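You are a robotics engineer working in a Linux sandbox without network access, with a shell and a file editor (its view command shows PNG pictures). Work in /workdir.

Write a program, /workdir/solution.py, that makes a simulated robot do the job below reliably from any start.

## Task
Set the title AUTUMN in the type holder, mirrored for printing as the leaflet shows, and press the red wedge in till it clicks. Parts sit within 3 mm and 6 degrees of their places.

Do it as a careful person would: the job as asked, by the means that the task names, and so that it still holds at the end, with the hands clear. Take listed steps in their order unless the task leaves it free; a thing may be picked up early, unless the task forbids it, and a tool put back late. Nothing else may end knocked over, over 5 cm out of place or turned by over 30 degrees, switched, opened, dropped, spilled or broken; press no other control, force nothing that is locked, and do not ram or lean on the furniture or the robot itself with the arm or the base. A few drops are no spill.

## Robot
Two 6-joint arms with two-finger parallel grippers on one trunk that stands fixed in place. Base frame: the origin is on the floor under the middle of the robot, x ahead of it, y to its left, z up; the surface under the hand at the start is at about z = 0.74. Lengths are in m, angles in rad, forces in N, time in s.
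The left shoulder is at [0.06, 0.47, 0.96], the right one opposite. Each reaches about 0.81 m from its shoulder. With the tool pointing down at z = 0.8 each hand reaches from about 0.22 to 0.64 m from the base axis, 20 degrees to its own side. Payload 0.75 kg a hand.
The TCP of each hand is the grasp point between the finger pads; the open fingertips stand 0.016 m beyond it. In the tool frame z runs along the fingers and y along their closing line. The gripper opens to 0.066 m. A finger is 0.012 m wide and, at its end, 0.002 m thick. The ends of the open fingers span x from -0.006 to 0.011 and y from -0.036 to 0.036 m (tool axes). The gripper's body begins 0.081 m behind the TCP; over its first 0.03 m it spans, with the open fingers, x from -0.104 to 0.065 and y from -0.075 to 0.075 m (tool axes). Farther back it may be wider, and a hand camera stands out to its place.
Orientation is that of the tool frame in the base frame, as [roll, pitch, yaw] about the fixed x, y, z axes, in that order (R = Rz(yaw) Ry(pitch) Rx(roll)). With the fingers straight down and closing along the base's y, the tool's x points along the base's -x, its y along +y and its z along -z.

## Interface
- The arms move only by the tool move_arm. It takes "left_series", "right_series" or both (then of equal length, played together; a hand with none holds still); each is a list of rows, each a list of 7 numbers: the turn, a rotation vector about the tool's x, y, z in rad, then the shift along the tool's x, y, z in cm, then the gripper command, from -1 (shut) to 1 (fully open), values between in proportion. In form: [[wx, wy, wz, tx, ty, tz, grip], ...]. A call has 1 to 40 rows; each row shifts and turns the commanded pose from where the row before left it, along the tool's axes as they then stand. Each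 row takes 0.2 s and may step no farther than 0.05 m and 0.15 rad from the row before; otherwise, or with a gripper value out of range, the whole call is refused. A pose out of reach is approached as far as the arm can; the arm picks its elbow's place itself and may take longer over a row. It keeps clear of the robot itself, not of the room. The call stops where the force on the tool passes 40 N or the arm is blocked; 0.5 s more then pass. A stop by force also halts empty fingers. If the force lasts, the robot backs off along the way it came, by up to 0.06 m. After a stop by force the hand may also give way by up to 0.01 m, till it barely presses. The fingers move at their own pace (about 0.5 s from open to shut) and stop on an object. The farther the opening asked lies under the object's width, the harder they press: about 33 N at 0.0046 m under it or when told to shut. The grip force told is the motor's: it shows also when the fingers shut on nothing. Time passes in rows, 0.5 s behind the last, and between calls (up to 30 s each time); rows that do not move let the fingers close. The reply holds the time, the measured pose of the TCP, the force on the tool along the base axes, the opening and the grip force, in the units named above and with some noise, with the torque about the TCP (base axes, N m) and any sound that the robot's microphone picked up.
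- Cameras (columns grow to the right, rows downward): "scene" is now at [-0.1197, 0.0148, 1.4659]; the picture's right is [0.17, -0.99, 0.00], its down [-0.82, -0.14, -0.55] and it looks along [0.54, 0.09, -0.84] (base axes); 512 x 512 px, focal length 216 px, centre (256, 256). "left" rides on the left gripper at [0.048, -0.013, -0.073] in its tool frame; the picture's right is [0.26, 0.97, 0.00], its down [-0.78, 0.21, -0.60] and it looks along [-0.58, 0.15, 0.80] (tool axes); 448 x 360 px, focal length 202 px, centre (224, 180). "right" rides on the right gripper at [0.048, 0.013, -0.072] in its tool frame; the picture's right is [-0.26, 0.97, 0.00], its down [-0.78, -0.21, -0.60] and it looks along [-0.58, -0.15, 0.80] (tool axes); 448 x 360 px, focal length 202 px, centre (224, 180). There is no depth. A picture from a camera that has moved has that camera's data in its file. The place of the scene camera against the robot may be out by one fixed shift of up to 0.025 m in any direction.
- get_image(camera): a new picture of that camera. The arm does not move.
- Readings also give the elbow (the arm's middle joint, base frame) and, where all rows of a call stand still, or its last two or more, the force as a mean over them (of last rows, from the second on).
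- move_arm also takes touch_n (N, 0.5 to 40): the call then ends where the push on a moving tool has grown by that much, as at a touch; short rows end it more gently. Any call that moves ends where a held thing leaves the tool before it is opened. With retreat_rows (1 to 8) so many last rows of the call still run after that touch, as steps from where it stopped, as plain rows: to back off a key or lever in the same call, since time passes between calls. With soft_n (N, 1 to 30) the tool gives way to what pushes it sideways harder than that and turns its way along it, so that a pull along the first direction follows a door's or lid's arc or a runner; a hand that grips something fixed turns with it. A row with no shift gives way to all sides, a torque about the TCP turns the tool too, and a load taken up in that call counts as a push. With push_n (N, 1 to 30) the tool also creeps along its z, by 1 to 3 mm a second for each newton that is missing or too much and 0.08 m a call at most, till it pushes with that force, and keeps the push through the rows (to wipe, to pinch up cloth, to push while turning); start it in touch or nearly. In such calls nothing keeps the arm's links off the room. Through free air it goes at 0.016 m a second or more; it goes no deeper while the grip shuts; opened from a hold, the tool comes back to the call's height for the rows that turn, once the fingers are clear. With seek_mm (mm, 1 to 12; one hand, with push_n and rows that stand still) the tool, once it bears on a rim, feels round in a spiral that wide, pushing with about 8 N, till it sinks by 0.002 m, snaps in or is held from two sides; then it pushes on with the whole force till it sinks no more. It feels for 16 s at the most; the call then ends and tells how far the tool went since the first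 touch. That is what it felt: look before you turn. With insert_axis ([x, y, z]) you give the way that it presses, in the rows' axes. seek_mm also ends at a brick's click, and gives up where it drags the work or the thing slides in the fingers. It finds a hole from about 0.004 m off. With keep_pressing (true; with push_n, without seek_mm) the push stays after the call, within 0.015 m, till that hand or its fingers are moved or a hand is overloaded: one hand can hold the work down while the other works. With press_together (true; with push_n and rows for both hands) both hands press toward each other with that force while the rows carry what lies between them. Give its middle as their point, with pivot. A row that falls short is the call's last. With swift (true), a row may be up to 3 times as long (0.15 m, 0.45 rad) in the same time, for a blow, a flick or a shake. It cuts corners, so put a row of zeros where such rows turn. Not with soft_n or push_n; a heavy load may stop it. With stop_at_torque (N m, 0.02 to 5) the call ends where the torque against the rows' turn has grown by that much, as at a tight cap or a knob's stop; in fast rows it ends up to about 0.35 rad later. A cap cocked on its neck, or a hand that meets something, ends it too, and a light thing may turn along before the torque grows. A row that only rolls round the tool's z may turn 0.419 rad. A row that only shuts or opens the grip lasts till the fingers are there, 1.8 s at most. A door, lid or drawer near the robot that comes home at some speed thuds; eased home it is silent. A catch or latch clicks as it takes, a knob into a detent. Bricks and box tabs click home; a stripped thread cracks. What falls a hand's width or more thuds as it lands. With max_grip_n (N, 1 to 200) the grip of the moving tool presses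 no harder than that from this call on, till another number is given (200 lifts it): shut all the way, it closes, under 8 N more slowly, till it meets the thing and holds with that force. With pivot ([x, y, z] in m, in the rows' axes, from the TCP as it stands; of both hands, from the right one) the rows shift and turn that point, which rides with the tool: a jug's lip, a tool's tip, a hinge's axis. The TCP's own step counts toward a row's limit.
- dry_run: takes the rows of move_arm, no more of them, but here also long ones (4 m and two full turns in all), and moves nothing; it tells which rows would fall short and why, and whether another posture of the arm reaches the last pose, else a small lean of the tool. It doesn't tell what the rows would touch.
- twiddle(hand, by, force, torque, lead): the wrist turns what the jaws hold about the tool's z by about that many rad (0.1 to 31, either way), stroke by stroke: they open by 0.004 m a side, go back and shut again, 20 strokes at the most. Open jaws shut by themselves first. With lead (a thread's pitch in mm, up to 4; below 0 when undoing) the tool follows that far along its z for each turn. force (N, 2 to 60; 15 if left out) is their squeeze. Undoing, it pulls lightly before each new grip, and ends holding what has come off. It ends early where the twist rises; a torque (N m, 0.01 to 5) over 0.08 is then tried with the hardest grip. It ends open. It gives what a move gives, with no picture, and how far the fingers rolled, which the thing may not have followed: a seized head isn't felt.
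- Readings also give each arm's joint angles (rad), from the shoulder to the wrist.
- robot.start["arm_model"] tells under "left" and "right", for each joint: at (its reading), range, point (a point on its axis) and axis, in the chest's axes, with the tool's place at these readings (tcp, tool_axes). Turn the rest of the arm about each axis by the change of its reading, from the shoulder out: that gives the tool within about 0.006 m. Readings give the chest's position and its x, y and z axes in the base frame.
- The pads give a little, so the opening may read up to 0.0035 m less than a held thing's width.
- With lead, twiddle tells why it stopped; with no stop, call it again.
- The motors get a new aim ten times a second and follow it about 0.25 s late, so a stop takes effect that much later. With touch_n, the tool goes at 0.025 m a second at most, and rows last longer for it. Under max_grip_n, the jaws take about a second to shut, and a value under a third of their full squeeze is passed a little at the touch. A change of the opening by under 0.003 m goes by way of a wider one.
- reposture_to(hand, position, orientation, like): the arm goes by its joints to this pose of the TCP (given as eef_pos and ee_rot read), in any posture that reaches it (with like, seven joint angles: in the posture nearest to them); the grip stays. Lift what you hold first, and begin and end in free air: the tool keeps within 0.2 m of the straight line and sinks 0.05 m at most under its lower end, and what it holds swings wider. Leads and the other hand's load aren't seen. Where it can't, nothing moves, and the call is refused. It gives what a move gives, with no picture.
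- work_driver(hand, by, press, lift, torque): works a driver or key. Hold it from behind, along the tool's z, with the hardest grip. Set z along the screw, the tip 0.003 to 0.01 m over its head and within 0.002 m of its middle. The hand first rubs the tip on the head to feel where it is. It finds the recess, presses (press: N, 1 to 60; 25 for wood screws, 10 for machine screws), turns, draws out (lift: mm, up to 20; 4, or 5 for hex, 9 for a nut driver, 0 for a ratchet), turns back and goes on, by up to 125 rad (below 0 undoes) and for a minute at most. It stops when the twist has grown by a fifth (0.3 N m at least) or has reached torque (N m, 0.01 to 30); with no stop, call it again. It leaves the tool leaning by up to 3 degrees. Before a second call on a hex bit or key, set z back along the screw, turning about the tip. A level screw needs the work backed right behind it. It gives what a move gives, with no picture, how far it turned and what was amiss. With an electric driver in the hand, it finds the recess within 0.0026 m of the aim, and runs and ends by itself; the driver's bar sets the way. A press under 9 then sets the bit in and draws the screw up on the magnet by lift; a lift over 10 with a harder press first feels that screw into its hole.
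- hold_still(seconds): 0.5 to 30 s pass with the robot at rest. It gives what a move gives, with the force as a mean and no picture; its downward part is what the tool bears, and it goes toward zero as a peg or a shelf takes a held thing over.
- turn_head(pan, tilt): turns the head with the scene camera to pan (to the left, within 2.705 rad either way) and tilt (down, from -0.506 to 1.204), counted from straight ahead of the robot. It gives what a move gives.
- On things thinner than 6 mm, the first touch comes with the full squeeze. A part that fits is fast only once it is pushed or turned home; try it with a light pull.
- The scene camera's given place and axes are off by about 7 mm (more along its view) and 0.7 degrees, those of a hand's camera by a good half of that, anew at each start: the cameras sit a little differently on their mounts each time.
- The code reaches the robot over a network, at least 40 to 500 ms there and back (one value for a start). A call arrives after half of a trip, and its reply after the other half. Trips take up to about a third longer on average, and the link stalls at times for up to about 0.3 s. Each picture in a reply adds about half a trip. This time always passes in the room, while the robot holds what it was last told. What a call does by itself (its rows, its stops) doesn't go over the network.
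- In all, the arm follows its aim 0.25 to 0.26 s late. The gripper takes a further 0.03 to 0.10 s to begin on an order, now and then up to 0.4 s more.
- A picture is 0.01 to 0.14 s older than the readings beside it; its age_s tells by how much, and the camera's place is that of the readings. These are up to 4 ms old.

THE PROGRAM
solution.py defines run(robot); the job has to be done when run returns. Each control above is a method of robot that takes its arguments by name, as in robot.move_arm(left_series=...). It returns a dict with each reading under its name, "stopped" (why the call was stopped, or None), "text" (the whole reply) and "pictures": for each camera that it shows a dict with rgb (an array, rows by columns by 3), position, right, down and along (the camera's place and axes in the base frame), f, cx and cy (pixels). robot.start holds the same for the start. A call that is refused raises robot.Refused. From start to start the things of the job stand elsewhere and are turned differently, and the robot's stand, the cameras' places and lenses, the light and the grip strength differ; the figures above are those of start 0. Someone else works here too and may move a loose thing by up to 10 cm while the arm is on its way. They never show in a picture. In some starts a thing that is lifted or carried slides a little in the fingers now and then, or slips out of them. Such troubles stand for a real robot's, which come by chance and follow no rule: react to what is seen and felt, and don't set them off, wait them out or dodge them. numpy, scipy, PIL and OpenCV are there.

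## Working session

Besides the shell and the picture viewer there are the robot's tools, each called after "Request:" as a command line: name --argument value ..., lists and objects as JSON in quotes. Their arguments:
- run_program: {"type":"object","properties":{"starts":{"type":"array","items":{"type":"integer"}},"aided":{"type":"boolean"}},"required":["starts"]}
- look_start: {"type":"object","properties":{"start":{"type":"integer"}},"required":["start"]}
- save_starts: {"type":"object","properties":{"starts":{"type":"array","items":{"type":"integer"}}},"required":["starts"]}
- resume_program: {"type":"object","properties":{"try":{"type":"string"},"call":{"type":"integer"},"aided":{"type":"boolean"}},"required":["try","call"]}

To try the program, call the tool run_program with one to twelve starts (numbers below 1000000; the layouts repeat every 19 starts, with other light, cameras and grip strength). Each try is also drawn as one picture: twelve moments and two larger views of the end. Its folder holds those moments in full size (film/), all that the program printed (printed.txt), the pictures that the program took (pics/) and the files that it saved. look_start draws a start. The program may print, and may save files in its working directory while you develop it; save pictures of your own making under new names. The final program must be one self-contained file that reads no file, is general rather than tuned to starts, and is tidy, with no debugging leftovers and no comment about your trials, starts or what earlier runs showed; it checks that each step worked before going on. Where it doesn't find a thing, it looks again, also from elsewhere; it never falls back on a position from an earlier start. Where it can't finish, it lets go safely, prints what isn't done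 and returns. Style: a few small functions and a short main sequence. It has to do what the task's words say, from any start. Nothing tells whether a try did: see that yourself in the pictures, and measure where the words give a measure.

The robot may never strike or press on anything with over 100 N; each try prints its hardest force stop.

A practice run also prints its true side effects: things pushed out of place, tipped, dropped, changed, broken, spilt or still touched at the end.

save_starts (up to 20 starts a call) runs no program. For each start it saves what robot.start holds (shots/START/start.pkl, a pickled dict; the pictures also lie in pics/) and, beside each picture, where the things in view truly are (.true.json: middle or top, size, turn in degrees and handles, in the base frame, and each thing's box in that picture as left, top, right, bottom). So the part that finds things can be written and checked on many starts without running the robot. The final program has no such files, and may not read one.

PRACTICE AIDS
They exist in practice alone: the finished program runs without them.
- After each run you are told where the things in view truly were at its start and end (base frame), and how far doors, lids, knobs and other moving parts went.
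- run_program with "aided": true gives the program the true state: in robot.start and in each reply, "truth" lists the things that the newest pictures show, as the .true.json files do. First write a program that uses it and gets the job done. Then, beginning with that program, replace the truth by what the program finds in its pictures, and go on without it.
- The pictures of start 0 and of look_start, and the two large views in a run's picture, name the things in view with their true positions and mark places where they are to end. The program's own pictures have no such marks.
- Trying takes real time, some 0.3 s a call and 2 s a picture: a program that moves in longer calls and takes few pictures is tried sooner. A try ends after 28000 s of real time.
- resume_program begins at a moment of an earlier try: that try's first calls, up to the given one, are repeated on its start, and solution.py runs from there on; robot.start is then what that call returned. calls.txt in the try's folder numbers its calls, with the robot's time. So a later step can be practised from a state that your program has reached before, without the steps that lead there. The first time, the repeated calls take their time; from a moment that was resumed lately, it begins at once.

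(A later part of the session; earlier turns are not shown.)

```bash
cd /workdir && cat src/p6*.py src/p7*.py src/p8*.py
```

```text
# ---------------------------------------------------------------- the things on the table

FINGER_HULL = [*FINGER_BACK, *FINGER_FRONT, (-3, 0, 16), (7, 0, 16), (-31, 8, -65), (16, 18, -26), (6, 70, -34), (-31, 70, -65)]
GOOD_MATCH, CLEAR = 0.6, 1400
PAD, IN_HAND = np.array([0.002, 0, 0.011]), spread((1.5, 0.45, 1.5), (1, 5, 1))


def clarity(view, T):
    """Pixels per metre on a level face at this pose, up to what is enough for reading it."""
    return min(view.focal * np.sqrt(abs(T[:3, 2] @ T[:3, 3]) / max(T[2, 3], 0.03) ** 3), CLEAR)


def on_table(T):
    return pose((T[0, 3], T[1, 3], TABLE)) @ yaw(np.arctan2(T[1, 0], T[0, 0]))


def hold(arm, part, T):
    """Takes a part as held at this pose in the tool's frame, but squared up between the pads."""
    axis = T[:3, np.abs(T[1, :3]).argmax()]
    middle = apply(T, (0, 0, 0.015))
    part.put(pose(middle * (1, 0, 1), np.cross(axis * np.sign(axis[1]), (0, 1, 0))) @ pose(-middle) @ T, IN_HAND, arm)


class World:
    def __init__(self, robot):
        self.belief, self.table, self.sounds = Belief(), Table(), []
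        self.arms = [Arm(robot, side, self.belief, self.sounds) for side in SIGN]
        self.robot, self.active, self.holder, self.parts, self.row_checked = robot, None, None, [], True

    def things(self):
        return self.parts + [self.holder] * (self.holder is not None)

    def held(self, arm):
        return [thing for thing in self.things() if thing.parent is arm]

    def lying(self):
        return [thing for thing in self.things() if not isinstance(thing.parent, Arm)]

    def loose(self, kind=None):
        return [part for part in self.parts if not part.parent and kind in (None, part.kind)]

    def row(self):
        """The parts that are set in the holder, from the brass stop on."""
        return sorted((part for part in self.parts if part.parent is self.holder is not None), key=lambda part: -part.local()[0, 3])

    def heights(self, but=None):
        return self.table.heights([thing for thing in self.lying() if thing is not but])

    def forget(self):
        """Drops what was learnt of the arms and the table, in case it was wrong. The row and what is held stay known."""
        self.table, self.parts = Table(), [part for part in self.parts if part.parent]
        for arm in self.arms:
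            self.belief.blur(arm.cols, ARM_ERRORS, keep=0)
        if self.holder:
            self.holder.put(self.holder.pose(), ON_TABLE)
        for thing in self.things():
            thing.seen = False

    def anchor(self):
        """Counts all places from the holder's, so that the table's maps stay true while the arms' errors are learnt."""
        change = np.eye(len(self.belief.x))
        for axis in (0, 1):
            places = [thing.own[axis] for thing in self.things() if not thing.parent] + [arm.cols[6 + axis] for arm in self.arms]
            change[places, self.holder.own[axis]] -= 1
        self.belief.P = change @ self.belief.P @ change.T

    def latched(self):
        """Whether the wedge was heard to click in, and hasn't been heard to come loose since."""
        heard = " ".join(self.sounds)
        return heard.rfind("snap") > heard.rfind("pop")

    def photo(self, arm):
        return View(self.robot.get_image(camera=arm.side)["pictures"][arm.side])

    def mask_fingers(self, view, arm):
        self.measure_fingers(view, arm)
        for s in (-1, 1):
            view.cover(apply(inv(arm.mount()), finger_points(FINGER_HULL, arm.opening, s) * MM), 3)

    def level(self, view, arm):
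        """Learns how a camera truly stands over the table from the near blocks, which are hard to mistake."""
        for part in self.loose():
            self.follow(view, arm, part)
        self.find_parts(view, arm, list(GLYPHS), 0.45)

    def study(self, view, arm):
        """Brings all things and the table's map up to date with a picture. Parts come first: they are harder to mistake."""
        for part in self.held(arm):
            if not self.follow(view, arm, part):
                self.find_in_hand(view, arm, part)
        missed = [part for part in self.lying() if part is not self.holder and not self.follow(view, arm, part)]
        if self.holder and self.follow(view, arm, self.holder) or self.find_holder(view, arm):
            for part in missed:
                self.follow(view, arm, part)
        self.find_parts(view, arm, list(GLYPHS))
        self.find_parts(view, arm, ["wedge"])
        self.parts = [part for part in self.parts if part.parent or part.seen or not self.is_gone(view, arm, part)]
        known = view.free - self.unexplained(view, arm, [thing for thing in self.lying() if thing.seen])
        self.table.add(view, arm.camera(), self.lying(), known)

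    def look(self, arm):
        view = self.photo(arm)
        self.mask_fingers(view, arm)
        self.study(view, arm)

    def observation(self, arm, thing):
        """How a thing's pose in the arm's camera follows from the errors, and from which."""
        return lambda: inv(arm.camera()) @ thing.pose(), np.unique(np.r_[arm.cols, arm.mount_cols, thing.cols])

    def blockers(self, arm, but=None, held=False):
        return [(thing.shape, inv(arm.camera()) @ thing.pose()) for thing in (self.held(arm) if held else self.things()) if thing is not but]

    def absorb(self, arm, thing, fit):
        far = norm(fit.pose[:3, 3])
        return self.belief.absorb(*self.observation(arm, thing), fit, spread(0.1 + 2 * far, 0.15 if thing is self.holder else 0.7))

    def measure_fingers(self, view, arm):
        """Finds how the camera sits against the empty fingers."""
        observation = lambda: inv(arm.mount()), arm.mount_cols
        guess, _, doubt = self.belief.expect(*observation)
        unsure = np.sqrt(np.trace(doubt[:3, :3]))
        if unsure > 0.3 * MM and not self.held(arm):
            shifts = grid((0, -4, 4), (0, -4, 4), (0, -8, 8))[:27 if unsure > 3 * MM else 1] * MM
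            shape, doubt = fingers_shape(arm.opening), doubt + np.diag(spread(0.3, 0.1) ** 2)
            fit = max((fit_edges(view, shape, pose(shift) @ guess, doubt, [], (14, 10, 6, 3, 2, 2)) for shift in shifts), key=lambda fit: fit.matched)
            if fit.matched > GOOD_MATCH:
                self.belief.absorb(*observation, fit, spread(0.25, 0.1))

    def expected(self, arm, thing):
        """A thing's pose in the arm's camera with its covariance, and whether that is sure enough to look for it there."""
        guess, _, doubt = self.belief.expect(*self.observation(arm, thing))
        return guess, doubt, np.trace(doubt[:3, :3]) < (10 * MM) ** 2

    def follow(self, view, arm, thing):
        """Measures a known thing near where it is expected."""
        thing.seen = False
        if view.sample(np.ones_like(view.free), view.project(apply(inv(arm.camera()) @ thing.pose(), thing.shape.corners))).any():
            guess, doubt, sure = self.expected(arm, thing)
            if sure:
                fit = best_fit(view, thing.shape, guess, doubt, self.blockers(arm, thing), thing.parent is not arm)
                thing.seen = fit.matched > GOOD_MATCH and fit.count > (10 if thing.parent is arm else 20) and self.absorb(arm, thing, fit)
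        return thing.seen

    def find_in_hand(self, view, arm, part):
        """Looks for a held part that has slid or turned between the pads."""
        starts = [pose(PAD + (x * MM, 0, z * MM), (0, turn * DEG, 0)) @ pose(-PAD) @ part.local()
                  for x, z, turn in grid((-5, 0, 5), (-4, 0, 4, 8), range(-45, 46, 15))]
        doubt = np.diag(spread(3, (1, 8, 1)) ** 2)
        fit = max((fit_edges(view, part.shape, inv(arm.mount()) @ T, doubt, [], (5, 4, 3, 2, 2), False) for T in starts), key=lambda fit: fit.matched)
        if fit.matched > GOOD_MATCH and fit.count > 10:
            hold(arm, part, arm.mount() @ fit.pose)
            part.seen = self.absorb(arm, part, fit)

    def on_level(self, view, arm, pixel, height):
        """The point at that height over the table that a pixel shows; None if that is no place for work."""
        camera = arm.camera()
        ray = camera[:3, :3] @ np.r_[(pixel - view.centre) / view.focal, 1]
        point = camera[:3, 3] + ray * (TABLE + height - camera[2, 3]) / ray[2]
        within = 0.15 < point[0] < 0.7 and abs(point[1]) < 0.5 and at(self.table.leaflet, point) == 0
        return point if within and ray[2] < -0.5 * norm(ray) else None

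    def holder_guesses(self, view, arm):
        """Poses of the holder that suit a red and a brass patch at its length from each other, or else one such patch."""
        ends = [[point for middle, _ in blobs(mask * view.free) if (point := self.on_level(view, arm, middle, 0.021)) is not None]
                for mask in (view.redness > 0.35, (view.redness < -0.07) & (view.warmth > 0.4))]
        length = (STOP + END) * MM
        for red, brass in itertools.product(*ends):
            if abs(norm(brass - red) - length) < 0.025:
                yield pose((red + brass) / 2 - (0, 0, 0.021)) @ yaw(np.arctan2(*(brass - red)[1::-1]))
        for x, points in zip((-length / 2, length / 2), ends if self.holder else ()):
            for shift in (point - apply(self.holder.pose(), (x, 0, 0.021)) for point in points):
                if norm(shift) < 0.04:
                    yield pose(shift) @ self.holder.pose()

    def find_holder(self, view, arm):
        for guess in self.holder_guesses(view, arm):
            inside = [(part.shape, inv(arm.camera()) @ guess @ part.local()) for part in self.row()]
            fit = best_fit(view, SHAPES["holder"], inv(arm.camera()) @ guess, np.diag(spread((4, 4, 1.5), (0.6, 0.6, 2)) ** 2), inside + self.blockers(arm, held=True))
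            if fit.matched > 0.7 and fit.count > 60:
                known, self.holder = self.holder, self.holder or Thing(self.belief, "holder", guess)
                self.holder.seen = known and self.absorb(arm, known, fit) or self.place(arm, self.holder, fit)
                return self.holder.seen
        return False

    def place(self, arm, thing, fit):
        """Takes a thing as lying on the table where a fit shows it."""
        thing.put(on_table(arm.camera() @ fit.pose), ON_TABLE)
        return self.absorb(arm, thing, fit)

    def unexplained(self, view, arm, things):
        """The free pixels that none of these things covers."""
        free, view.free = view.free, view.free.copy()
        for thing in things:
            view.cover(apply(inv(arm.camera()) @ thing.pose(), thing.shape.corners), 2 if thing.seen or self.expected(arm, thing)[2] else 25)
        usable, view.free = view.free, free
        return usable

    def find_parts(self, view, arm, kinds, farthest=0.7):
        """Reads the patches of these parts' colour that no known thing accounts for."""
        known = [thing for thing in self.things() if thing.parent or thing is self.holder
                 or thing.seen and thing.clarity > 0.75 * clarity(view, inv(arm.camera()) @ thing.pose())]
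        usable = self.unexplained(view, arm, known)
        for middle, area in blobs((evidence(tint_of(view, kinds[0])) > 0) * usable):
            point = self.on_level(view, arm, middle, 0.014)
            if point is not None and point[0] < farthest:
                depth = apply(inv(arm.camera()), point)
                if 200 < area * depth[2] ** 3 / norm(depth) / (MM * view.focal) ** 2 < 2400:
                    self.read_part(view, arm, kinds, np.r_[point[:2], TABLE], usable)

    def read_part(self, view, arm, kinds, point, usable):
        """Finds which part lies at a point, and how. A reading from a clearer view isn't overruled."""
        to_camera = inv(arm.camera())
        clear = clarity(view, to_camera @ pose(point))
        old = next((part for part in self.loose() if part.kind in kinds and norm(part.pose()[:2, 3] - point[:2]) < 0.024), None)
        if old and clear < 0.8 * old.clarity:
            kinds = [old.kind]
        guesses = [(kind, to_camera @ pose(point) @ yaw(angle * DEG)) for kind in kinds for angle in range(0, 360, 12)]
        blockers = [(thing.shape, to_camera @ thing.pose()) for thing in self.things() if thing.seen and thing is not old]
        kind, fit = read_off(view, guesses, usable, blockers)
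        if fit.matched < 0.7 or view.sample(view.free, view.project(apply(fit.pose, SHAPES[kind].corners))).mean() < 0.8:
            return
        for part in self.loose(kind):
            if kind == "wedge" and abs(gap(to_camera @ part.pose(), fit.pose)[5]) > np.pi / 2:
                part.base = part.base @ yaw(np.pi)
            if (part is old or not part.seen) and self.absorb(arm, part, fit):
                part.seen, part.clarity = True, max(clear, part.clarity)
                return
        part = old or Thing(self.belief, kind, np.eye(4))
        part.kind, part.clarity, part.seen = kind, clear, self.place(arm, part, fit)
        if part.seen and not old:
            self.parts.append(part)

    def is_gone(self, view, arm, part):
        """Whether the place of a part is in plain view and shows nothing of its colour."""
        points = apply(inv(arm.camera()) @ part.pose(), (part.shape.corners * 3 + part.shape.corners.mean(0)) / 4)
        pixels = view.project(points)
        in_view = (view.sample(view.free, pixels) > 0) & ~hidden(points, self.blockers(arm, part))
        tinted = view.sample(evidence(tint_of(view, part.kind)), pixels) > 0
        return in_view.all() and points[:, 2].max() < 0.3 and tinted.mean() < 0.2 and self.expected(arm, part)[2]


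# ---------------------------------------------------------------- free space

MAP_CORNER, MAP_SIZE = np.array([0.0, -0.7]), (1400, 800)    # cells of 1 mm; rows run along y
CLUTTER_HEIGHT, LEAFLET_SLOPE = 0.075, np.tan(26 * DEG)
ROBOT_FRONT, ROBOT_HEIGHT = 0.2, 0.095                       # the plate that the robot stands on


def cells(points):
    """Column and row on the table's map."""
    return np.clip(np.round((points[..., :2] - MAP_CORNER) / MM).astype(np.int32), 0, np.array(MAP_SIZE[::-1]) - 1)


def at(table_map, points):
    column, row = cells(np.asarray(points)).T
    return table_map[row, column]


def onto_table(view, camera, image):
    """An image laid onto the table's map; zero where the camera doesn't see the table."""
    to_camera = inv(camera) @ np.array([[MM, 0, MAP_CORNER[0]], [0, MM, MAP_CORNER[1]], [0, 0, TABLE], [0, 0, 1]])
    lens = np.array([[view.focal, 0, view.centre[0]], [0, view.focal, view.centre[1]], [0, 0, 1]])
    laid = cv2.warpPerspective(image.astype(np.float32), lens @ to_camera[:3], MAP_SIZE[::-1], flags=cv2.WARP_INVERSE_MAP | cv2.INTER_LINEAR)
    depth = to_camera[2, 0] * np.arange(MAP_SIZE[1]) + to_camera[2, 1] * np.arange(MAP_SIZE[0])[:, None] + to_camera[2, 2]
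    return laid * ((depth > 0.03) & (depth < 0.5))


class Table:
    """Maps of the table: where it was seen bare, where there is room for a part, and how high the leaflet stands."""

    def __init__(self):
        self.bare, self.roomy = np.zeros((2, *MAP_SIZE), np.uint8)
        self.leaflet = np.zeros(MAP_SIZE, np.float32)

    def find_leaflet(self, shots, holder):
        """Finds the line behind the holder that best parts the grey table from the cream paper."""
        column, row = cells(holder)
        cream = np.full(MAP_SIZE, 0.05)
        for view, camera in shots:
            bare, warmth = onto_table(view, camera, view.bare) > 0.9, onto_table(view, camera, view.warmth)
            grey = warmth[:, :column + 30][bare[:, :column + 30]]
            if len(grey) > 1000:
                cream += bare * np.clip((warmth - np.median(grey)) / 0.022 - 1, -1, 1)
        behind = cream[:, column + 260::-1].cumsum(1)[:, ::-1]
        lines, rows = grid(column + np.arange(30, 230), np.arange(-0.1, 0.105, 0.01)), np.arange(-130, 131, 2)
        foot, slant = lines[behind[row + rows, np.round(lines[:, :1] + lines[:, 1:] * rows).astype(int)].sum(1).argmax()]
        beyond = np.arange(MAP_SIZE[1]) - foot - slant * (np.arange(MAP_SIZE[0])[:, None] - row)
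        self.leaflet = np.maximum(beyond * MM / LEAFLET_SLOPE, 0).astype(np.float32)

    def add(self, view, camera, things, known):
        """Enters what a picture shows. Known things, and the pixels that they cover, count as bare table."""
        laid = (onto_table(view, camera, view.bare) > 0.5).astype(np.uint8)
        for thing in things:
            draw_thing(laid, thing, 1, 8)
        self.bare |= laid | (onto_table(view, camera, known) > 0.5)
        self.roomy |= (cv2.distanceTransform(laid, cv2.DIST_L2, 3) > 24) & (self.leaflet == 0)

    def clutter(self):
        """Where something unknown stands."""
        extent = np.zeros_like(self.bare)
        if self.roomy.any():
            cv2.fillConvexPoly(extent, cv2.convexHull(cv2.findNonZero(self.roomy[::4, ::4].copy())) * 4, 1)
        return cv2.morphologyEx(extent & ~self.bare, cv2.MORPH_OPEN, np.ones((13, 13)))

    def heights(self, things):
        """A map of how high things stand over the table."""
        heights = np.zeros(MAP_SIZE, np.float32)
        heights[:, :round(ROBOT_FRONT / MM)] = ROBOT_HEIGHT
        for thing in sorted(things, key=Thing.top):
            draw_thing(heights, thing, thing.top() - TABLE, 2)
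        return np.maximum(np.maximum(heights, self.leaflet), cv2.dilate(self.clutter(), np.ones((17, 17))) * np.float32(CLUTTER_HEIGHT))


def draw_thing(table_map, thing, value, margin):
    hull = cv2.convexHull(cells(apply(thing.pose(), thing.shape.corners)))
    cv2.fillConvexPoly(table_map, hull, value)
    cv2.polylines(table_map, [hull], True, value, 2 * margin)


FINGER_SECTIONS = [(16, -3.5, 7.5, 3), (8, -6, 9, 6.5), (0, -9, 11, 10), (-12, -13, 13, 15), (-30, -19, 17, 25), (-55, -28, 24, 40)]
FINGER = np.vstack([grid(np.linspace(back, front, 4), (0, thick), [z]) for z, back, front, thick in FINGER_SECTIONS])
HAND_BODY = MM * np.vstack([grid((-30, 0, 30), np.linspace(-75, 75, 9), (-81, -111)),      # the fingers' rail
                            grid((45, 68), (-30, 0, 30), (-70, -111)),                     # the camera
                            grid([-104], (-24, 0, 24), (-92, -115)), grid([-65], (-24, 0, 24), [-81]),
                            grid((-40, 40), (-45, 45), (-150, -200, -240))])               # the wrist


def hand_points(opening, tips=True):
    """Points on the hand's outside, in the tool's frame."""
    finger = FINGER if tips else FINGER[FINGER[:, 2] < -20]
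    return np.vstack([HAND_BODY] + [finger_points(finger, opening, s) * MM for s in (-1, 1)])


def clearance(heights, T, points):
    """How high these points of the tool stay over whatever is under them."""
    points = apply(T, points)
    return (points[:, 2] - TABLE - at(heights, points)).min()


# ---------------------------------------------------------------- getting about and looking

def up(height):
    return pose((0, 0, height))


def pointing(position, turn, lean):
    """The tool pointing down, turned about the vertical; a positive lean swings its tip toward the camera's side."""
    return pose(position) @ yaw(turn) @ pitch(np.pi + lean)


HOVER = 0.032
PARKING = {side: pointing((0.27, -0.36 * s, TABLE + 0.22), 0, 0) for side, s in SIGN.items()}


def travel(world, arm, target, opening=None):
    """Takes a hand to a pose by the lowest way that is clear, with the other hand parked."""
    for other in world.arms:
        if other is not arm and not other.parked and target is not PARKING[arm.side]:
            park(world, other)
    world.active, arm.parked = arm, False
    heights, points = world.heights(), hand_points(max(arm.opening, opening or 0))
    for thing in world.held(arm):
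        points = np.vstack([points, apply(thing.local(), thing.shape.corners)])
    ways = []
    for rise in (0, 0.015, 0.03, 0.05, 0.08, 0.12, 0.17):
        over, back = up(min(rise, 0.03)), pose((-0.3 * max(rise - 0.03, 0), 0, rise))
        way = [arm.angles(T) for T in (over @ arm.pose(), back @ arm.pose(), back @ target, over @ target, target)]
        room = min(clearance(heights, arm.pose(q), points) for q in np.linspace(*way[1:3], int(norm(way[2] - way[1]) / 0.03) + 2))
        if rise == 0 or min(arm.reserve(back @ arm.pose()), arm.reserve(back @ target)) > -0.02:
            ways.append((min(room, 0.012) - rise / 100, way))
        if room > 0.012:
            break
    if opening and not world.held(arm):
        arm.grip = min(opening / 0.033 - 1, 1.0)
    arm.follow(max(ways, key=lambda entry: entry[0])[1])


def lift(arm, height=HOVER):
    arm.follow([arm.angles(up(height) @ arm.pose())], pace=0.015)


def park(world, arm):
    travel(world, arm, PARKING[arm.side])
    arm.parked = True


def look_at(world, point, distance=0.16, vary=0):
    """Takes a picture of a point from the handiest place; vary > 0 gives other places."""
    heights, choices = world.heights(), []
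    for arm, turn, lean in itertools.product(world.arms, np.arange(0, 360, 30) * DEG, np.array([0, 15, 30]) * DEG):
        T = pointing((0, 0, 0), turn, lean)
        T[:3, 3] = np.r_[point[:2], TABLE] - apply(T @ arm.mount(), np.array([0, -0.4, 0.92]) * distance)
        if arm.reserve(T) > 0.05 and clearance(heights, T, hand_points(0.066)) > 0.025 and apply(T, (0, 0, -HAND))[0] < point[0]:
            choices.append((norm(arm.angles(T) - arm.q) + 2 * (arm is not world.active), arm, T))
    if choices:
        _, arm, T = sorted(choices, key=lambda choice: choice[0])[4 * vary % len(choices)]
        travel(world, arm, T, 0.066)
        world.look(arm)


Shot = namedtuple("Shot", "view arm q opening")


def overview(world, arm, vary):
    """Takes pictures of one half of the table from well above it."""
    shots, s = [], SIGN[arm.side]
    for x, turn, lean, opening in ((0.3, -10, 3, 0.066), (0.37, 10, -8, 0.05), (0.41, -5, -22, 0.066)):
        place = (x - 0.015 * vary, -s * (0.13 - 0.03 * vary), TABLE + 0.19 + 0.03 * (vary % 2))
        travel(world, arm, pointing(place, s * (turn + 15 * vary) * DEG, lean * DEG), opening)
        shots.append(Shot(world.photo(arm), arm, arm.q, arm.opening))
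    # The fingers are the one thing that is dark in the same place in both wide-open pictures.
    both = copy.copy(shots[0].view)
    both.rgb = np.maximum(shots[0].view.rgb, shots[-1].view.rgb)
    world.measure_fingers(both, arm)
    return shots


def replay(world, shots):
    """Gives each shot's view and arm, with the arm taken as standing where it then stood."""
    for view, arm, q, opening in shots + [Shot(None, arm, arm.q, arm.opening) for arm in world.arms]:
        arm.stand(q)
        arm.opening = opening
        if view:
            yield view, arm


def survey(world, vary=0):
    """Finds afresh the holder, the leaflet behind it, the parts, and whatever else stands on the table."""
    shots = [shot for arm in sorted(world.arms, key=lambda arm: arm is not world.active) for shot in overview(world, arm, vary)]
    world.forget()
    for view, arm in replay(world, shots):
        world.mask_fingers(view, arm)
        world.level(view, arm)
    if not any([world.find_holder(view, arm) for view, arm in replay(world, shots)]):
        raise Setback("the holder isn't to be seen")
    world.anchor()
    world.table.find_leaflet([(view, arm.camera()) for view, arm in replay(world, shots)], world.holder.pose()[:3, 3])
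    for view, arm in replay(world, shots):
        world.study(view, arm)


def search(world, kind):
    """Looks closely at whatever is unread or was read from afar, then at the whole table, till such a part is found."""
    for vary in range(3):
        patches = [MAP_CORNER + middle * MM for middle, area in blobs(world.table.clutter()) if area < 2500]
        for place in patches + [part.pose()[:2, 3] for part in sorted(world.loose(), key=lambda part: part.clarity) if part.clarity < 1000]:
            if not world.loose(kind):
                look_at(world, place, 0.17, vary)
        if not world.loose(kind):
            survey(world, vary + 1)
        if world.loose(kind):
            return
    raise Setback(f"no {kind} is to be seen")
```

```bash
cd /workdir && cat src/p9*.py; cat dev/debug.py; cat dev/build.sh
```

```text
# ---------------------------------------------------------------- grips and plans

ROW = [*TITLE, "wedge"]
SLOTS = np.array([STOP - sum(WIDTH[kind] + 0.25 for kind in ROW[:n + 1]) + WIDTH[ROW[n]] / 2 for n in range(len(TITLE))] + [7.5 - STOP]) * MM
TIP_HEIGHT = 0.0115
LEANS = (0, 10, -10, 20, -20, 25, -25, 30, -30, 35, -35, 40, -40)

# tool: the tool's pose in the part's frame. width: what the fingers close on.
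Grip = namedtuple("Grip", "arm tool opening width")


def grips(world, kind, turns=(0, 180)):
    """The ways to hold a part by its upper half. Narrow parts are held off their middle, clear of their neighbour in the row."""
    for arm, turn, lean, play in itertools.product(world.arms, turns, LEANS, (16, 9)):
        tool, width = pointing((0, 0, 0), turn * DEG, lean * DEG), WIDTH[kind] if turn % 180 else DEPTH
        tool[:3, 3] = -apply(tool, PAD)
        tool[0, 3] -= np.clip(12.5 - WIDTH[kind] / 2, 0, 4) * MM * (turn % 180 == 0)
        tool[2, 3] += TIP_HEIGHT - apply(tool, [(-0.003, 0, 0.016), (0.007, 0, 0.016)])[:, 2].min()
        yield Grip(arm, tool, (width + play) * MM, width * MM)


def ease(heights, grip, T, tips=True):
    """Up to 1 where a grip has reach and room to spare with the part at this pose; below 0 where it has none."""
    tool = T @ grip.tool
    reach = min(grip.arm.reserve(tool), grip.arm.reserve(up(HOVER) @ tool)) / 0.15
    return reach if reach < 0 else min(reach, clearance(heights, tool, hand_points(grip.opening, tips)) / 0.01, 1)


def merit(world, grip, *eases):
    """Ranks grips by their tightest spot. Better are upright and wide-open ones, a steep view, the hand at work, and untried ones."""
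    bonus = -0.5 * (1 + grip.tool[2, 2]) + 10 * (grip.opening - grip.width) + min(grip.tool[2, 0] + 0.17, 0) + 0.05 * (grip.arm is world.active)
    return min(eases) * (1 + bonus) * 0.7 ** sum(np.abs(tool - grip.tool).max() < 0.2 for tool in grip.arm.tried)


def slot_pose(world, x, z=FLOOR * MM, y=0):
    return world.holder.pose() @ pose((x, y, z))


def setting_ease(world, heights, grip, index):
    """The ease of a grip at a slot; less where the fingers lean over the row."""
    across = abs(grip.tool[1, 1]) > 0.9
    return across * ease(heights, grip, slot_pose(world, SLOTS[index]), False) * (1 + 0.6 * min(grip.tool[0, 2], 0))


def setting_grips(world, index):
    """The grips with which a part can go into its slot, each with its ease there."""
    heights = world.heights()
    eases = [(setting_ease(world, heights, grip, index), grip) for grip in grips(world, ROW[index])]
    if max(value for value, _ in eases) <= 0:
        raise Setback(f"no hand reaches the place of the {ROW[index]}")
    return [(value, grip) for value, grip in eases if value > 0]


def free_spots(world, heights):
    """Places to put a part down, those first that both hands reach."""
    spots = grid(np.arange(0.26, 0.52, 0.015), np.arange(-0.25, 0.25, 0.015), [TABLE])
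    room = at(cv2.distanceTransform((heights == 0).astype(np.uint8), cv2.DIST_L2, 3), spots)
    cost = norm(spots[:, :2] - (0.35, 0), axis=1) - 3 * MM * np.minimum(room, 48)
    return [spots[n] for n in np.argsort(cost) if at(world.table.roomy, spots[n]) and room[n] > 28]


def plan_relay(world, part, taking, setting):
    """Which of the taking grips gets a part to a free spot, and to which pose, so that a setting grip can take it there."""
    heights, plans = world.heights(but=part), []
    taking, setting = (sorted(ways, key=lambda way: -merit(world, way[1], way[0]))[:6] for ways in (taking, setting))
    for spot, turn in itertools.product(free_spots(world, heights)[:24:3], np.arange(0, 360, 30) * DEG):
        T = pose(spot) @ yaw(turn)
        after = max([merit(world, grip, value, ease(heights, grip, T)) for value, grip in setting] + [0.01])
        plans += [(merit(world, grip, value, ease(heights, grip, T)) * after - abs(gap(part.pose(), T)[5]) / 1000, grip, T) for value, grip in taking]
    return max(plans, key=lambda plan: plan[0], default=(0, None, None))


def plan(world, index, setting):
    """Chooses the part for a slot and a grip: one that can set it, or else one that can bring it to a better spot."""
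    plans = []
    for part in world.loose(ROW[index]):
        heights = world.heights(but=part)
        for flip in (np.eye(4), yaw(np.pi))[:1 + (part.kind == "wedge")]:
            plans += [(merit(world, grip, value, ease(heights, grip, part.pose() @ flip)), part, flip, grip) for value, grip in setting]
    if max(plan[0] for plan in plans) < 0.5 * max(merit(world, grip, value) for value, grip in setting):
        for part in world.loose(ROW[index]):
            heights = world.heights(but=part)
            taking = [(ease(heights, grip, part.pose()), grip) for grip in grips(world, part.kind, (0, 90, 180, 270))]
            value, grip, _ = plan_relay(world, part, taking, setting)
            plans.append((value / 2, part, np.eye(4), grip))
    value, part, flip, grip = max(plans, key=lambda plan: plan[0])
    if value <= 0:
        raise Setback(f"no hand can take the {ROW[index]}")
    part.base = part.base @ flip
    return part, grip


# ---------------------------------------------------------------- handling

FINE, ROUGH = spread((1.5, 0.4, 1.2), (1, 1.5, 0.6)), spread(1.2, 1.5)


def pick(world, part, grip):
    """Looks at a part from just over it and again between the fingers, then takes it, unless it has proved to lie otherwise."""
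    arm, kind = grip.arm, part.kind
    arm.tried.append(grip.tool)
    travel(world, arm, up(HOVER) @ part.pose() @ grip.tool, grip.opening)
    for height in (HOVER, 0):
        expected = part.pose()
        world.look(arm)
        if height and not part.seen and part in world.parts:
            world.parts.remove(part)
        if (part not in world.parts or part.kind != kind or np.any(np.abs(gap(expected, part.pose())) > spread(10, 15))
                or height and ease(world.heights(but=part), grip, part.pose()) < 0):
            return lift(arm, HOVER - height)
        if height:
            arm.settle(up(0.02) @ part.pose(), inv(grip.tool), spread(2.5, 3))
        arm.settle(part.pose(), inv(grip.tool), ROUGH * (1.5 if height else 1))
    arm.set_opening(0)
    if abs(arm.opening + 0.0015 - grip.width) > 0.004:
        arm.set_opening(grip.opening)
        raise Setback(f"the fingers didn't close on the {kind}")
    hold(arm, part, inv(arm.pose()) @ part.pose())
    part.grip, part.steady = grip, True


def watch(world, part, slide=1.0):
    """Measures how the held part sits in the fingers: it is steady if it shows there much as it was taken."""
    world.belief.blur(part.own, IN_HAND * (1, 0.2, 1, 0.2, 1, 0.2) * slide)
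    world.look(part.parent)
    part.steady = part.seen and np.all(np.abs(gap(inv(part.grip.tool), part.local())) < spread(5, 15))


def carry(world, part, T):
    travel(world, part.parent, T @ inv(part.local()))
    watch(world, part)


def release(part, opening):
    """Opens the fingers and lifts them off the part."""
    arm = part.parent
    part.put(part.pose(), spread(1, 1))
    arm.set_opening(opening)
    lift(arm)


def put_down(world, part, setting):
    """Puts the held part on a free spot, from where one of the setting grips can take it."""
    arm, grip = part.parent, part.grip._replace(tool=inv(part.local()))
    value, _, spot = plan_relay(world, part, [(1, grip)], setting)
    if value <= 0:
        raise Setback(f"there is no free spot for the {part.kind}")
    carry(world, part, up(HOVER + 0.004) @ spot)
    if ease(world.heights(), grip, spot) < 0:
        return
    arm.settle(up(0.007) @ spot, part.local(), spread(3, 1.5))
    arm.settle(spot, part.local(), spread((3, 3, 1), (1.5, 1.5, 3)), 3)
    release(part, grip.opening)
    part.put(on_table(part.pose()), spread((2, 2, 0.1), (0.1, 0.1, 3)))


def check_entry(world, part):
    world.belief.blur(world.holder.own, spread((0.3, 0.3, 0), (0, 0, 0.2)))
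    watch(world, part, 0.3)
    if not part.steady or not any(thing.seen for thing in world.row() + [world.holder]):
        raise Setback(f"the {part.kind} and the holder don't both show where they should")


def enter(world, part, x):
    """Lowers the held part between the rails; where it lands on one, tries again a little to the side."""
    arm, side = part.parent, 0
    arm.settle(slot_pose(world, x, 0.042), part.local(), spread(2, 2))
    check_entry(world, part)
    for aside in (0, 0.4, 0.8, 0, -0.5, 1.2, -1):
        arm.settle(slot_pose(world, x, (RAIL_TOP + 4) * MM, side * aside * MM), part.local(), FINE * 1.5)
        check_entry(world, part)
        arm.settle(slot_pose(world, x, (RAIL_TOP + 2) * MM, side * aside * MM), part.local(), FINE)
        sag = arm.sag
        arm.settle(slot_pose(world, x, (RAIL_TOP - 4) * MM, side * aside * MM), part.local(), FINE * 1.5, 3)
        check_entry(world, part)
        _, y, z = gap(world.holder.pose(), part.pose())[:3]
        if z < (RAIL_TOP - 2) * MM:
            return sag
        side = side or -np.sign(y)
    raise Setback(f"the {part.kind} doesn't go between the rails")


def row_end(world):
    """Where the row ends along the holder."""
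    return min([STOP * MM] + [part.local()[0, 3] - WIDTH[part.kind] * MM / 2 for part in world.row()])


def set_part(world, part, index):
    """Brings the held part over the holder; from there puts it in clear of the row, slides it up to it and lets go."""
    arm, half, is_block = part.parent, WIDTH[part.kind] * MM / 2, part.kind != "wedge"
    x = max(row_end(world) - half - 0.007, (row_end(world) - STOP * MM) / 2)
    if norm(gap(slot_pose(world, x, 0.053), part.pose())[:3]) > 0.018:
        return carry(world, part, slot_pose(world, x, 0.053))
    sag = enter(world, part, x)
    x = SLOTS[index]
    arm.settle(slot_pose(world, x, (FLOOR + 2 - is_block) * MM), part.local(), spread((0.7, 1.2, 1.5), 1.5), 5)
    arm.relax(sag)
    x = gap(world.holder.pose(), part.pose())[0]
    release(part, 0.04)
    part.put(pose((x, 0, FLOOR * MM)), spread(1, 1), world.holder)
    world.row_checked = False


def poke(world, start, end):
    """Moves the shut fingertips by steps from one point (x, z) of the holder to another, till it clicks or the force grows."""
    heights, way = world.heights(), np.subtract(end, start) / norm(np.subtract(end, start))
    ways = [grip._replace(tool=up(-TIP_HEIGHT) @ grip.tool, opening=0) for grip in grips(world, "wedge", (90, 270))]
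    grip = max(ways, key=lambda grip: merit(world, grip, ease(heights, grip, slot_pose(world, *end), False)))
    arm, tip, latched = grip.arm, inv(grip.tool), world.latched()
    arm.tried.append(grip.tool)
    travel(world, arm, slot_pose(world, start[0], 0.06) @ grip.tool, 0.04)
    world.look(arm)
    if not any(thing.seen for thing in world.row() + [world.holder]):
        raise Setback("the holder doesn't show where it should")
    arm.set_opening(0)
    arm.settle(slot_pose(world, start[0], 0.045), tip, ROUGH)
    arm.settle(slot_pose(world, *start), tip, ROUGH)
    sag = arm.sag
    for _ in range(16):
        left = (end - gap(world.holder.pose(), arm.pose() @ tip)[[0, 2]]) @ way
        if left > 0.5 * MM and arm.force[2] < 25 and world.latched() == latched:
            arm.settle(slot_pose(world, *(end - way * max(left - 0.003, 0))), tip, spread((0.4, 2, 0.4), 2), 1, 25)
    arm.relax(sag)
    lift(arm)
    world.row_checked = False


def press_down(world, part):
    top = FLOOR + (WEDGE_HIGH - 4 if part.kind == "wedge" else TYPE_HIGH)
    x = part.local()[0, 3] - MM * (part.kind == "wedge")
    poke(world, (x, 0.045), (x, (top - 1) * MM))


def check_row(world):
    """Looks at the row from above. Presses down what stands proud or doesn't show, and pushes up what has stayed behind."""
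    unseen = world.row()
    world.belief.blur(world.holder.own, spread((1.5, 1.5, 0), (0, 0, 0.7)))
    for vary in range(3):
        if unseen:
            for part in unseen:
                part.put(part.local(), spread((2, 0.7, 1), 2) * (1 + vary), world.holder)
            look_at(world, np.mean([part.pose()[:3, 3] for part in unseen], axis=0), 0.16, vary)
            unseen = [part for part in unseen if not part.seen]
    for part in world.row():
        miss = gap(pose((0, 0, (FLOOR + (part.kind == "wedge")) * MM)), part.local())
        if part in unseen or miss[2] > 2.5 * MM or norm(miss[3:]) > 7 * DEG:
            return press_down(world, part)
    index = len(world.row()) - 1
    if 0 <= index < len(TITLE):
        home = SLOTS[index] - WIDTH[ROW[index]] * MM / 2
        if row_end(world) < home - 0.003:
            return poke(world, (row_end(world) - 0.01, 0.031), (home - 0.004, 0.031))
    world.row_checked = True


# ---------------------------------------------------------------- the job

def advance(world):
    """Does the next thing: checks the row, presses the wedge, or finds, takes, moves or sets the part for the first empty slot."""
    index = len(world.row())
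    part = next((part for part in world.parts if isinstance(part.parent, Arm)), None)
    if not part and not world.row_checked:
        return check_row(world)
    if index == len(ROW):
        return press_down(world, world.row()[-1])
    setting = setting_grips(world, index)
    if not part:
        return pick(world, *plan(world, index, setting)) if world.loose(ROW[index]) else search(world, ROW[index])
    if part.steady and setting_ease(world, world.heights(), part.grip, index) > 0.4 * max(value for value, _ in setting):
        return set_part(world, part, index)
    put_down(world, part, setting)


def recover(world):
    """Lifts the hand. A part that has left its fingers is forgotten; one that is still there is to be taken anew."""
    arm, world.row_checked = world.active, False
    for part in world.held(arm):
        part.steady = False
        if arm.opening < part.grip.width - 0.006:
            world.parts.remove(part)
    lift(arm)


def is_done(world):
    return len(world.row()) == len(ROW) and world.latched() and world.row_checked


def work(world):
    """Goes on till the job is done or has long been stuck. After a setback it looks over the whole table anew."""
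    furthest, stuck, setbacks, fresh = 0, 0, 0, False
    while not is_done(world) and stuck < 40:
        try:
            if not fresh:
                if setbacks:
                    recover(world)
                survey(world, setbacks % 3)
            fresh = True
            advance(world)
        except Setback as trouble:
            print(f"Setback: {trouble}.")
            fresh, setbacks, stuck = False, setbacks + 1, stuck + 1
        stuck += 1
        if len(world.row()) > furthest:
            furthest, stuck = len(world.row()), 0
            for arm in world.arms:
                arm.tried.clear()


def run(robot):
    world = World(robot)
    work(world)
    park(world, world.active)


# ======================================================== development only
import pickle, time, os, traceback
np.set_printoptions(suppress=True, linewidth=200, precision=3)
import builtins
TRACE=open('trace.txt','w')
def print(*a,**k):
    builtins.print(*a,file=TRACE,flush=True)
    t=' '.join(map(str,a))
    if not t.startswith((' ','>','left joints','right joints')): builtins.print(t[-400:])
def draw(w,arm,view,rgb,s=2):
    o=cv2.resize(np.ascontiguousarray((255*(rgb/255.)**0.7).astype(np.uint8)),None,fx=s,fy=s,interpolation=cv2.INTER_CUBIC)
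    c,_=cv2.findContours(cv2.resize(view.free,None,fx=s,fy=s,interpolation=0),cv2.RETR_LIST,cv2.CHAIN_APPROX_SIMPLE); cv2.drawContours(o,c,-1,(0,0,255),1)
    for t in w.things():
        T=inv(arm.camera())@t.pose()
        e,ol=visible_edges(view,t.shape,T,w.blockers(arm,t),t.parent is not arm)
        for p in view.project(apply(T,e[:,:2].mean(1))): cv2.circle(o,tuple(int(x) for x in ((p+.5)*s-.5)*16),16,(0,255,0) if t.seen else (255,0,255),-1,cv2.LINE_AA,4)
        if len(e):
            p=view.project(T[:3,3])*s; f=DBG['fits'].get(id(t))
            cv2.putText(o,t.kind+(' %.2f'%f.matched if f else ''),(int(np.clip(p[0],0,800))+20,int(np.clip(p[1],40,700))-20),0,0.6,(255,255,0),2)
    return o
DBG=dict(n=0,calls=0,fits={},truth=None,log=[])
def mmdeg(g): return '['+' '.join('%.1f'%x for x in g/spread(1,1))+']'
def snapshot(w):
    return pickle.dumps(dict(x=w.belief.x,P=w.belief.P.astype(np.float64),active=w.active and w.active.side,
        arms=[{k:v for k,v in vars(a).items() if k not in('belief','robot','reply','sounds')} for a in w.arms],
        things=[dict({k:v for k,v in vars(t).items() if k not in('belief','parent','grip')},grip=getattr(t,'grip',None) and (t.grip.arm.side,*t.grip[1:]),parent=t.parent and (t.parent.side if isinstance(t.parent,Arm) else 'holder')) for t in w.things()]))
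_vinit=View.__init__
def vinit(v,pic): _vinit(v,pic); v.pic=pic; v.fits={}; v.call=DBG['calls']; v.truth=DBG['truth']; DBG['view']=v
View.__init__=vinit
_winit=World.__init__
def winit(w,r): _winit(w,r); DBG['world']=w
World.__init__=winit
_bf=best_fit
def best_fit(*a,**k): DBG['last']=_bf(*a,**k); return DBG['last']
_fo=World.follow
def fo(w,view,arm,t):
    DBG['last']=None; DBG['view']=view; r=_fo(w,view,arm,t)
    if DBG['last'] is not None: view.fits[id(t)]=DBG['last']
    return r
World.follow=fo
_ab=World.absorb
def ab(w,arm,t,fit): DBG['view'].fits[id(t)]=fit; return _ab(w,arm,t,fit)
World.absorb=ab
_mf=World.mask_fingers
def mf(w,v,arm): DBG['view']=v; _mf(w,v,arm)
World.mask_fingers=mf
_study=World.study
def study(w,view,arm):
    n=DBG['n']; DBG['n']+=1; t0=time.time(); pic=view.pic; DBG['view']=view; view.tool=arm.pose(); view.before=snapshot(w)
    DBG['log'].append(dict(n=n,call=view.call,side=arm.side,before=view.before,truth=view.truth,png=cv2.imencode('.png',pic['rgb'])[1],f=pic['f'],cx=pic['cx'],cy=pic['cy']))
    _study(w,view,arm); F=DBG['fits']=view.fits
    print('  look',n,'call',view.call,arm.side[0],'%.1fs'%(time.time()-t0),' '.join('%s%s%.2f/%d'%(t.kind,'+' if t.seen else '-',F[id(t)].matched,F[id(t)].count) for t in w.things() if id(t) in F and F[id(t)].count),'jump',mmdeg(gap(view.tool,arm.pose())),
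        *['| held in holder '+mmdeg(gap(w.holder.pose(),t.pose()))+' in hand '+mmdeg(w.belief.x[t.own]) for t in w.held(arm) if w.holder and norm(t.pose()[:2,3]-w.holder.pose()[:2,3])<0.09])
    cv2.imwrite('v%03d.jpg'%n,draw(w,arm,view,pic['rgb'])[...,::-1],[cv2.IMWRITE_JPEG_QUALITY,88])
World.study=study
class Spy:
    def __init__(s,r): s.r=r; s.start=r.start; s.Refused=r.Refused
    def __getattr__(s,name):
        def f(**kw):
            out=getattr(s.r,name)(**kw); DBG['calls']+=1
            if out.get('truth'): DBG['truth']=out['truth']
            odd=[l for l in out.get('text','').split('\n') if not l.startswith(('left_','right_','left j','right j','time_s','chest','head pan')) and name!='get_image']
            if out.get('stopped') or odd: print('!! call',DBG['calls'],str(odd)[:200])
            return out
        return f
_cr=check_row
def check_row(w):
    n=DBG['n']; _cr(w)
    print('  row',w.row_checked,*['%s%s'%(p.kind[0],mmdeg(gap(np.eye(4),p.local()))) for p in w.row()])
_fih=World.find_in_hand
def fih(w,view,arm,p):
    T=p.local(); _fih(w,view,arm,p); print('!! find_in_hand look',DBG['n']-1,p.kind,p.seen,mmdeg(gap(T,p.local())))
World.find_in_hand=fih
_settle=Arm.settle
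def settle(a,target,point=np.eye(4),*k,**kw):
    c=DBG['calls']; e0=gap(target,a.pose()@point); r=_settle(a,target,point,*k,**kw)
    if VERBOSE: print('    settle',DBG['calls']-c,'' if np.abs(gap(target,a.pose()@point)/k[0]).max()<1 else 'FAIL','from',mmdeg(e0),'to',mmdeg(gap(target,a.pose()@point)),'F',a.force)
    return r
Arm.settle=settle
_follow=Arm.follow
def follow(a,path,*k,**kw):
    q0,a0=a.q,a.aim; _follow(a,path,*k,**kw)
    DBG['moves'].append((DBG['calls'],a.side,q0,path,a.q,a0,a.aim,a.sag.copy()))
    if VERBOSE>1: print('      follow ask',((path[-1]-q0)*1e3).round(1),'miss',((a.q-path[-1])*1e3).round(1),'play',((a.aim-a.q-a.sag)*1e3).round().astype(int))
Arm.follow=follow
DBG['moves']=[]
VERBOSE=2
def traced(name):
    f=globals().get(name)
    if f is None: return
    def g(*a,**k):
        print('>',name,'call',DBG['calls'],*[np.array(x)*1e3 if type(x) is tuple else x.kind if isinstance(x,Thing) else ('%s lean %d open %d'%(x.arm.side,round(np.degrees(np.arcsin(x.tool[2,0]))),x.opening*1e3)) if type(x).__name__=='Grip' else x if isinstance(x,str) else x[:3,3] if getattr(x,'shape',None)==(4,4) else '' for x in a])
        try: return f(*a,**k)
        except Setback as e:
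            print('  SETBACK in',name,':',e); raise
    globals()[name]=g
for _n in('survey','search','pick','put_down','set_part','poke','press_down','carry','recover','shift_holder','push_row','stand_up','look_at','plan','press_wedge','check_row'): traced(_n)
def report(w):
    for t in w.things():
        T=t.pose(); print('  ',t.kind,T[:3,3],'yaw %.1f'%np.degrees(np.arctan2(T[1,0],T[0,0])),'clar %d'%t.clarity,'in holder '+mmdeg(gap(np.eye(4),t.local())) if t.parent and t.parent is w.holder else '')
    for a in w.arms:
        e=w.belief.x[a.cols]; print(' ',a.side,'joints',(e[:6]/DEG).round(1),'base',mmdeg(e[6:12]),'tool',mmdeg(e[12:18]),'mount',mmdeg(w.belief.x[a.mount_cols]))
_run=run
def run(robot):
    t0=time.time()
    try: _run(Spy(robot))
    except Exception: print('CRASH',traceback.format_exc())
    w=DBG.get('world')
    if w:
        report(w); m=np.dstack([np.clip(w.heights()*3000,0,255),w.table.roomy*60,np.clip(w.heights()*3000,0,255)]).astype(np.uint8)
        cv2.imwrite('map.png',np.ascontiguousarray(m[200:1200,150:750].transpose(1,0,2)[::-1,::-1]))
        pickle.dump(dict(log=DBG['log'],table=dict(leaflet=w.table.leaflet.astype(np.float16),roomy=w.table.roomy,bare=w.table.bare),moves=DBG['moves'],end=snapshot(w)),open('log.pkl','wb'))
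    print('latched',w.latched(),'row',''.join(p.kind[0] for p in w.row()),'done: calls',DBG['calls'],'looks',DBG['n'],'real %.0fs'%(time.time()-t0))
#!/bin/bash
# build.sh [extra main] : development build; build.sh final : the final file
cd /workdir
if [ "$1" = final ]; then cat src/p*.py > solution.py; else cat src/p*.py $1 dev/debug.py > solution.py; fi
python -m py_compile solution.py && wc -l solution.py
```

```bash
cd /workdir && cat dev/tr.py dev/vs.py dev/rep.py; ls runs | tail -12; ls runs/019_start4025 | head -20; python dev/tr.py 019_start4025 58 64 | cut -c1-260
```

```text
# tr.py run [from_look to_look] : trace with truth (in holder frame) of the parts near the holder at each look
exec(open('/workdir/dev/rep.py').read())
import re
run=sys.argv[1]; a,b=(int(x) for x in sys.argv[2:4]); L=loadlog(run); on=a==0
def truth_line(e):
    tr=e['truth'] or []; h=[t for t in tr if t['name']=='type holder']
    if not h: return ''
    H=pose((*h[0]['centre'][:2],0.74))@yaw(h[0]['yaw']*DEG); s=''
    for t in tr:
        if 'block' in t['name'] or 'wedge' in t['name']:
            p=apply(inv(H),t['centre'])*1e3; k='w' if 'wedge' in t['name'] else t['name'][7].upper()
            if abs(p[0])<110 and abs(p[1])<30 or p[2]>16 or t.get('tilt',0)>3: s+=' %s(%.0f %.0f %.0f y%.0f t%.0f)'%(k,p[0],p[1],p[2]-(9.75 if k=='w' else 11.5),(t['yaw']-h[0]['yaw']+180)%360-180,t.get('tilt',0))
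    return s
for l in open(f'runs/{run}/trace.txt'):
    m=re.match(r'  look (\d+)',l)
    if m:
        n=int(m[1]); on=a<=n<=b
    if on and 'follow ask' not in l:
        l=re.sub(r' \d+\.\ds',' ',l.rstrip()); l=re.sub(r' \w+-[01]\.\d\d/1?\d(?= )','',l)
        print(l[:260])
        if m: print('        TRUE',truth_line(L['log'][n]))
# vs.py run cols scale n...   overlay sheet ; prefix p for raw pictures
import sys,glob; sys.path.insert(0,'/workdir/dev')
from sheet import *
run=sys.argv[1]; ims=[]
P=sorted(glob.glob(f'/workdir/runs/{run}/pics/*.png'))
for n in sys.argv[4:]:
    f=P[int(n[1:])] if n[0]=='p' else f'/workdir/runs/{run}/v{int(n):03d}.jpg'
    im=cv2.imread(f)[...,::-1]
    ims.append(cv2.resize(im,(896,720),interpolation=cv2.INTER_CUBIC))
sheet(ims,'a.png',int(sys.argv[2]),float(sys.argv[3]),sys.argv[4:])
# replay of new-format logs
exec(open('/workdir/dev/lib.py').read())
import json
def loadlog(run): return pickle.load(open(f'/workdir/runs/{run}/log.pkl','rb'))
START={'left_eef_pos':[0.27,0.1,1.07],'left_ee_rot':[3.129,0,3.138],'left_grip_width':0.066,'right_eef_pos':[0.27,-0.1,1.07],'right_ee_rot':[3.129,0,3.138],'right_grip_width':0.066,'left_wrist_force':[0,0,0],'right_wrist_force':[0,0,0]}
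def restore(b,L=None):
    s=pickle.loads(b); w=World(FakeRobot(START)); w.belief.x,w.belief.P=s['x'].copy(),s['P'].copy()
    for a,d in zip(w.arms,s['arms']): vars(a).update(d)
    ts=[]; w.active=s.get('active') and w.arms[s['active']=='right']
    for d in s['things']:
        t=Thing.__new__(Thing); vars(t).update(d); t.belief=w.belief; ts.append(t)
        if t.kind=='holder': w.holder=t
        else: w.parts.append(t)
    for t in ts:
        if getattr(t,'grip',None): t.grip=Grip(w.arms[t.grip[0]=='right'],*t.grip[1:])
        t.parent={None:None,'holder':w.holder,'left':w.arms[0],'right':w.arms[1]}[t.parent]
    if L is not None and 'table' in L: vars(w.table).update(leaflet=L['table']['leaflet'].astype(np.float32),roomy=L['table']['roomy'].copy(),bare=L['table']['bare'].copy())
    return w
def pic(e): return dict(rgb=cv2.imdecode(e['png'],1),f=e['f'],cx=e['cx'],cy=e['cy'])
def armof(w,e): return w.arms[e['side']=='right']
018_start7
018_start8
018_start9
019_start1022
019_start147768
019_start18998
019_start3
019_start380001
019_start4025
019_start57037
019_start767678
019_start9
calls.txt
film
film.png
log.pkl
map.png
pics
printed.txt
solution.py
trace.txt
v000.jpg
v001.jpg
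v002.jpg
v003.jpg
v004.jpg
v005.jpg
v006.jpg
v007.jpg
v008.jpg
v009.jpg
v010.jpg
  look 58 call 302 l  T+0.97/60 W+0.91/93 U+1.00/56 M+0.98/71 V+0.98/62 A+0.87/57 U+1.00/57 wedge+1.00/35 holder+0.82/143 jump [0.1 0.2 -0.4 -0.1 -0.2 -0.1]
        TRUE  A(71 0 15 y0 t0) U(2 1 15 y0 t0) T(24 1 15 y0 t0) U(47 1 15 y0 t0) M(-26 1 15 y1 t0)
  row True A[71.3 -0.3 14.8 -0.3 -0.5 -0.5] U[48.0 -0.2 15.1 0.6 -3.6 -0.0] T[24.8 0.2 15.2 -0.5 -0.7 -0.1] U[3.7 -0.1 14.8 -0.1 -4.0 -0.1] M[-26.5 -0.1 14.5 -0.1 0.7 1.3]
> plan call 302
> pick call 302  N left lean 0 open 46
  look 59 call 304 l  N+0.93/86 holder+0.81/37 jump [0.1 -0.9 0.8 -0.0 -0.1 0.1]
        TRUE  A(71 0 15 y0 t0) U(2 1 15 y0 t0) T(24 1 15 y0 t0) U(47 1 15 y0 t0) M(-26 1 15 y1 t0)
    settle 1  from [-0.9 0.9 9.1 0.1 0.2 -0.2] to [-0.7 0.5 0.5 -0.5 -0.8 -0.2] F [11.3 -7.8 -4. ]
    settle 4  from [-0.7 0.5 20.5 -0.5 -0.8 -0.2] to [0.7 -0.1 1.4 -0.3 -0.5 -0.2] F [-10.5   6.    2.9]
  look 60 call 310 l  N+0.88/86 jump [0.2 -0.0 0.2 -0.0 -0.1 0.0]
        TRUE  A(71 0 15 y0 t0) U(2 1 15 y0 t0) T(24 1 15 y0 t0) U(47 1 15 y0 t0) M(-26 1 15 y1 t0)
    settle 1  from [0.9 -0.1 1.2 -0.3 -0.5 -0.2] to [0.9 -0.2 1.1 -0.4 -0.5 0.2] F [-4.   3.1  1.9]
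> set_part call 312  N
> carry call 312  N [0.497 0.113 0.793]
  look 61 call 315 l  M+1.00/75 V+0.96/62 N+0.94/86 holder+0.91/32 jump [-0.2 -0.3 0.2 -0.0 -0.0 0.1] | held in holder [-63.5 3.2 47.1 0.4 -1.9 0.2] in hand [0.6 -0.0 7.1 0.2 1.9 -0.0]
        TRUE  A(71 0 15 y0 t0) U(2 1 15 y0 t0) T(24 1 15 y0 t0) U(47 1 15 y0 t0) M(-26 1 15 y1 t0) N(-63 4 47 y0 t2)
> put_down call 315  N
  SETBACK in put_down : there is no free spot for the N
Setback: there is no free spot for the N.
> recover call 315
> survey call 316
!! call 317 ['heard: thud', 'stopped in row 18 (left hand): the held thing left the tool; the commanded pose is now the measured one']
  SETBACK in survey : the left arm was stopped: stopped in row 18 (left hand): the held thing left the tool; the commanded pose is now the measured one
Setback: the left arm was stopped: stopped in row 18 (left hand): the held thing left the tool; the commanded pose is now the measured one.
> recover call 317
!! call 318 ['heard: thud']
> survey call 318
  look 62 call 320 l  T+1.00/33 U+0.78/49 M+0.84/85 A+0.80/49 U+0.90/40 W+0.95/93 V+0.88/62 wedge+1.00/25 holder+0.88/159 jump [0.5 -0.1 -0.5 0.1 -0.0 -0.1]
        TRUE  A(71 0 15 y0 t0) U(2 1 15 y0 t0) T(24 1 15 y0 t0) U(47 1 15 y0 t0) M(-26 1 15 y1 t0) N(-542 -173 -736 y118 t90)
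  look 63 call 322 l  T+1.00/34 U+0.95/39 M+0.90/27 A+0.85/52 U+0.84/56 W+0.94/68 V+0.91/62 wedge+1.00/27 holder+0.96/116 jump [0.6 0.7 0.7 -0.1 -0.2 0.1]
        TRUE  A(71 0 15 y0 t0) U(2 1 15 y0 t0) T(24 1 15 y0 t0) U(47 1 15 y0 t0) M(-26 1 15 y1 t0) N(-542 -173 -736 y118 t90)
  look 64 call 324 l  T+1.00/38 U+0.95/42 M+0.88/86 A+0.86/54 U+0.84/56 W+0.91/57 V+0.87/62 holder+0.97/160 jump [-0.1 -0.7 0.0 0.1 0.2 0.1]
        TRUE  A(71 0 15 y0 t0) U(2 1 15 y0 t0) T(24 1 15 y0 t0) U(47 1 15 y0 t0) M(-26 1 15 y1 t0) N(-542 -173 -736 y118 t90)
```

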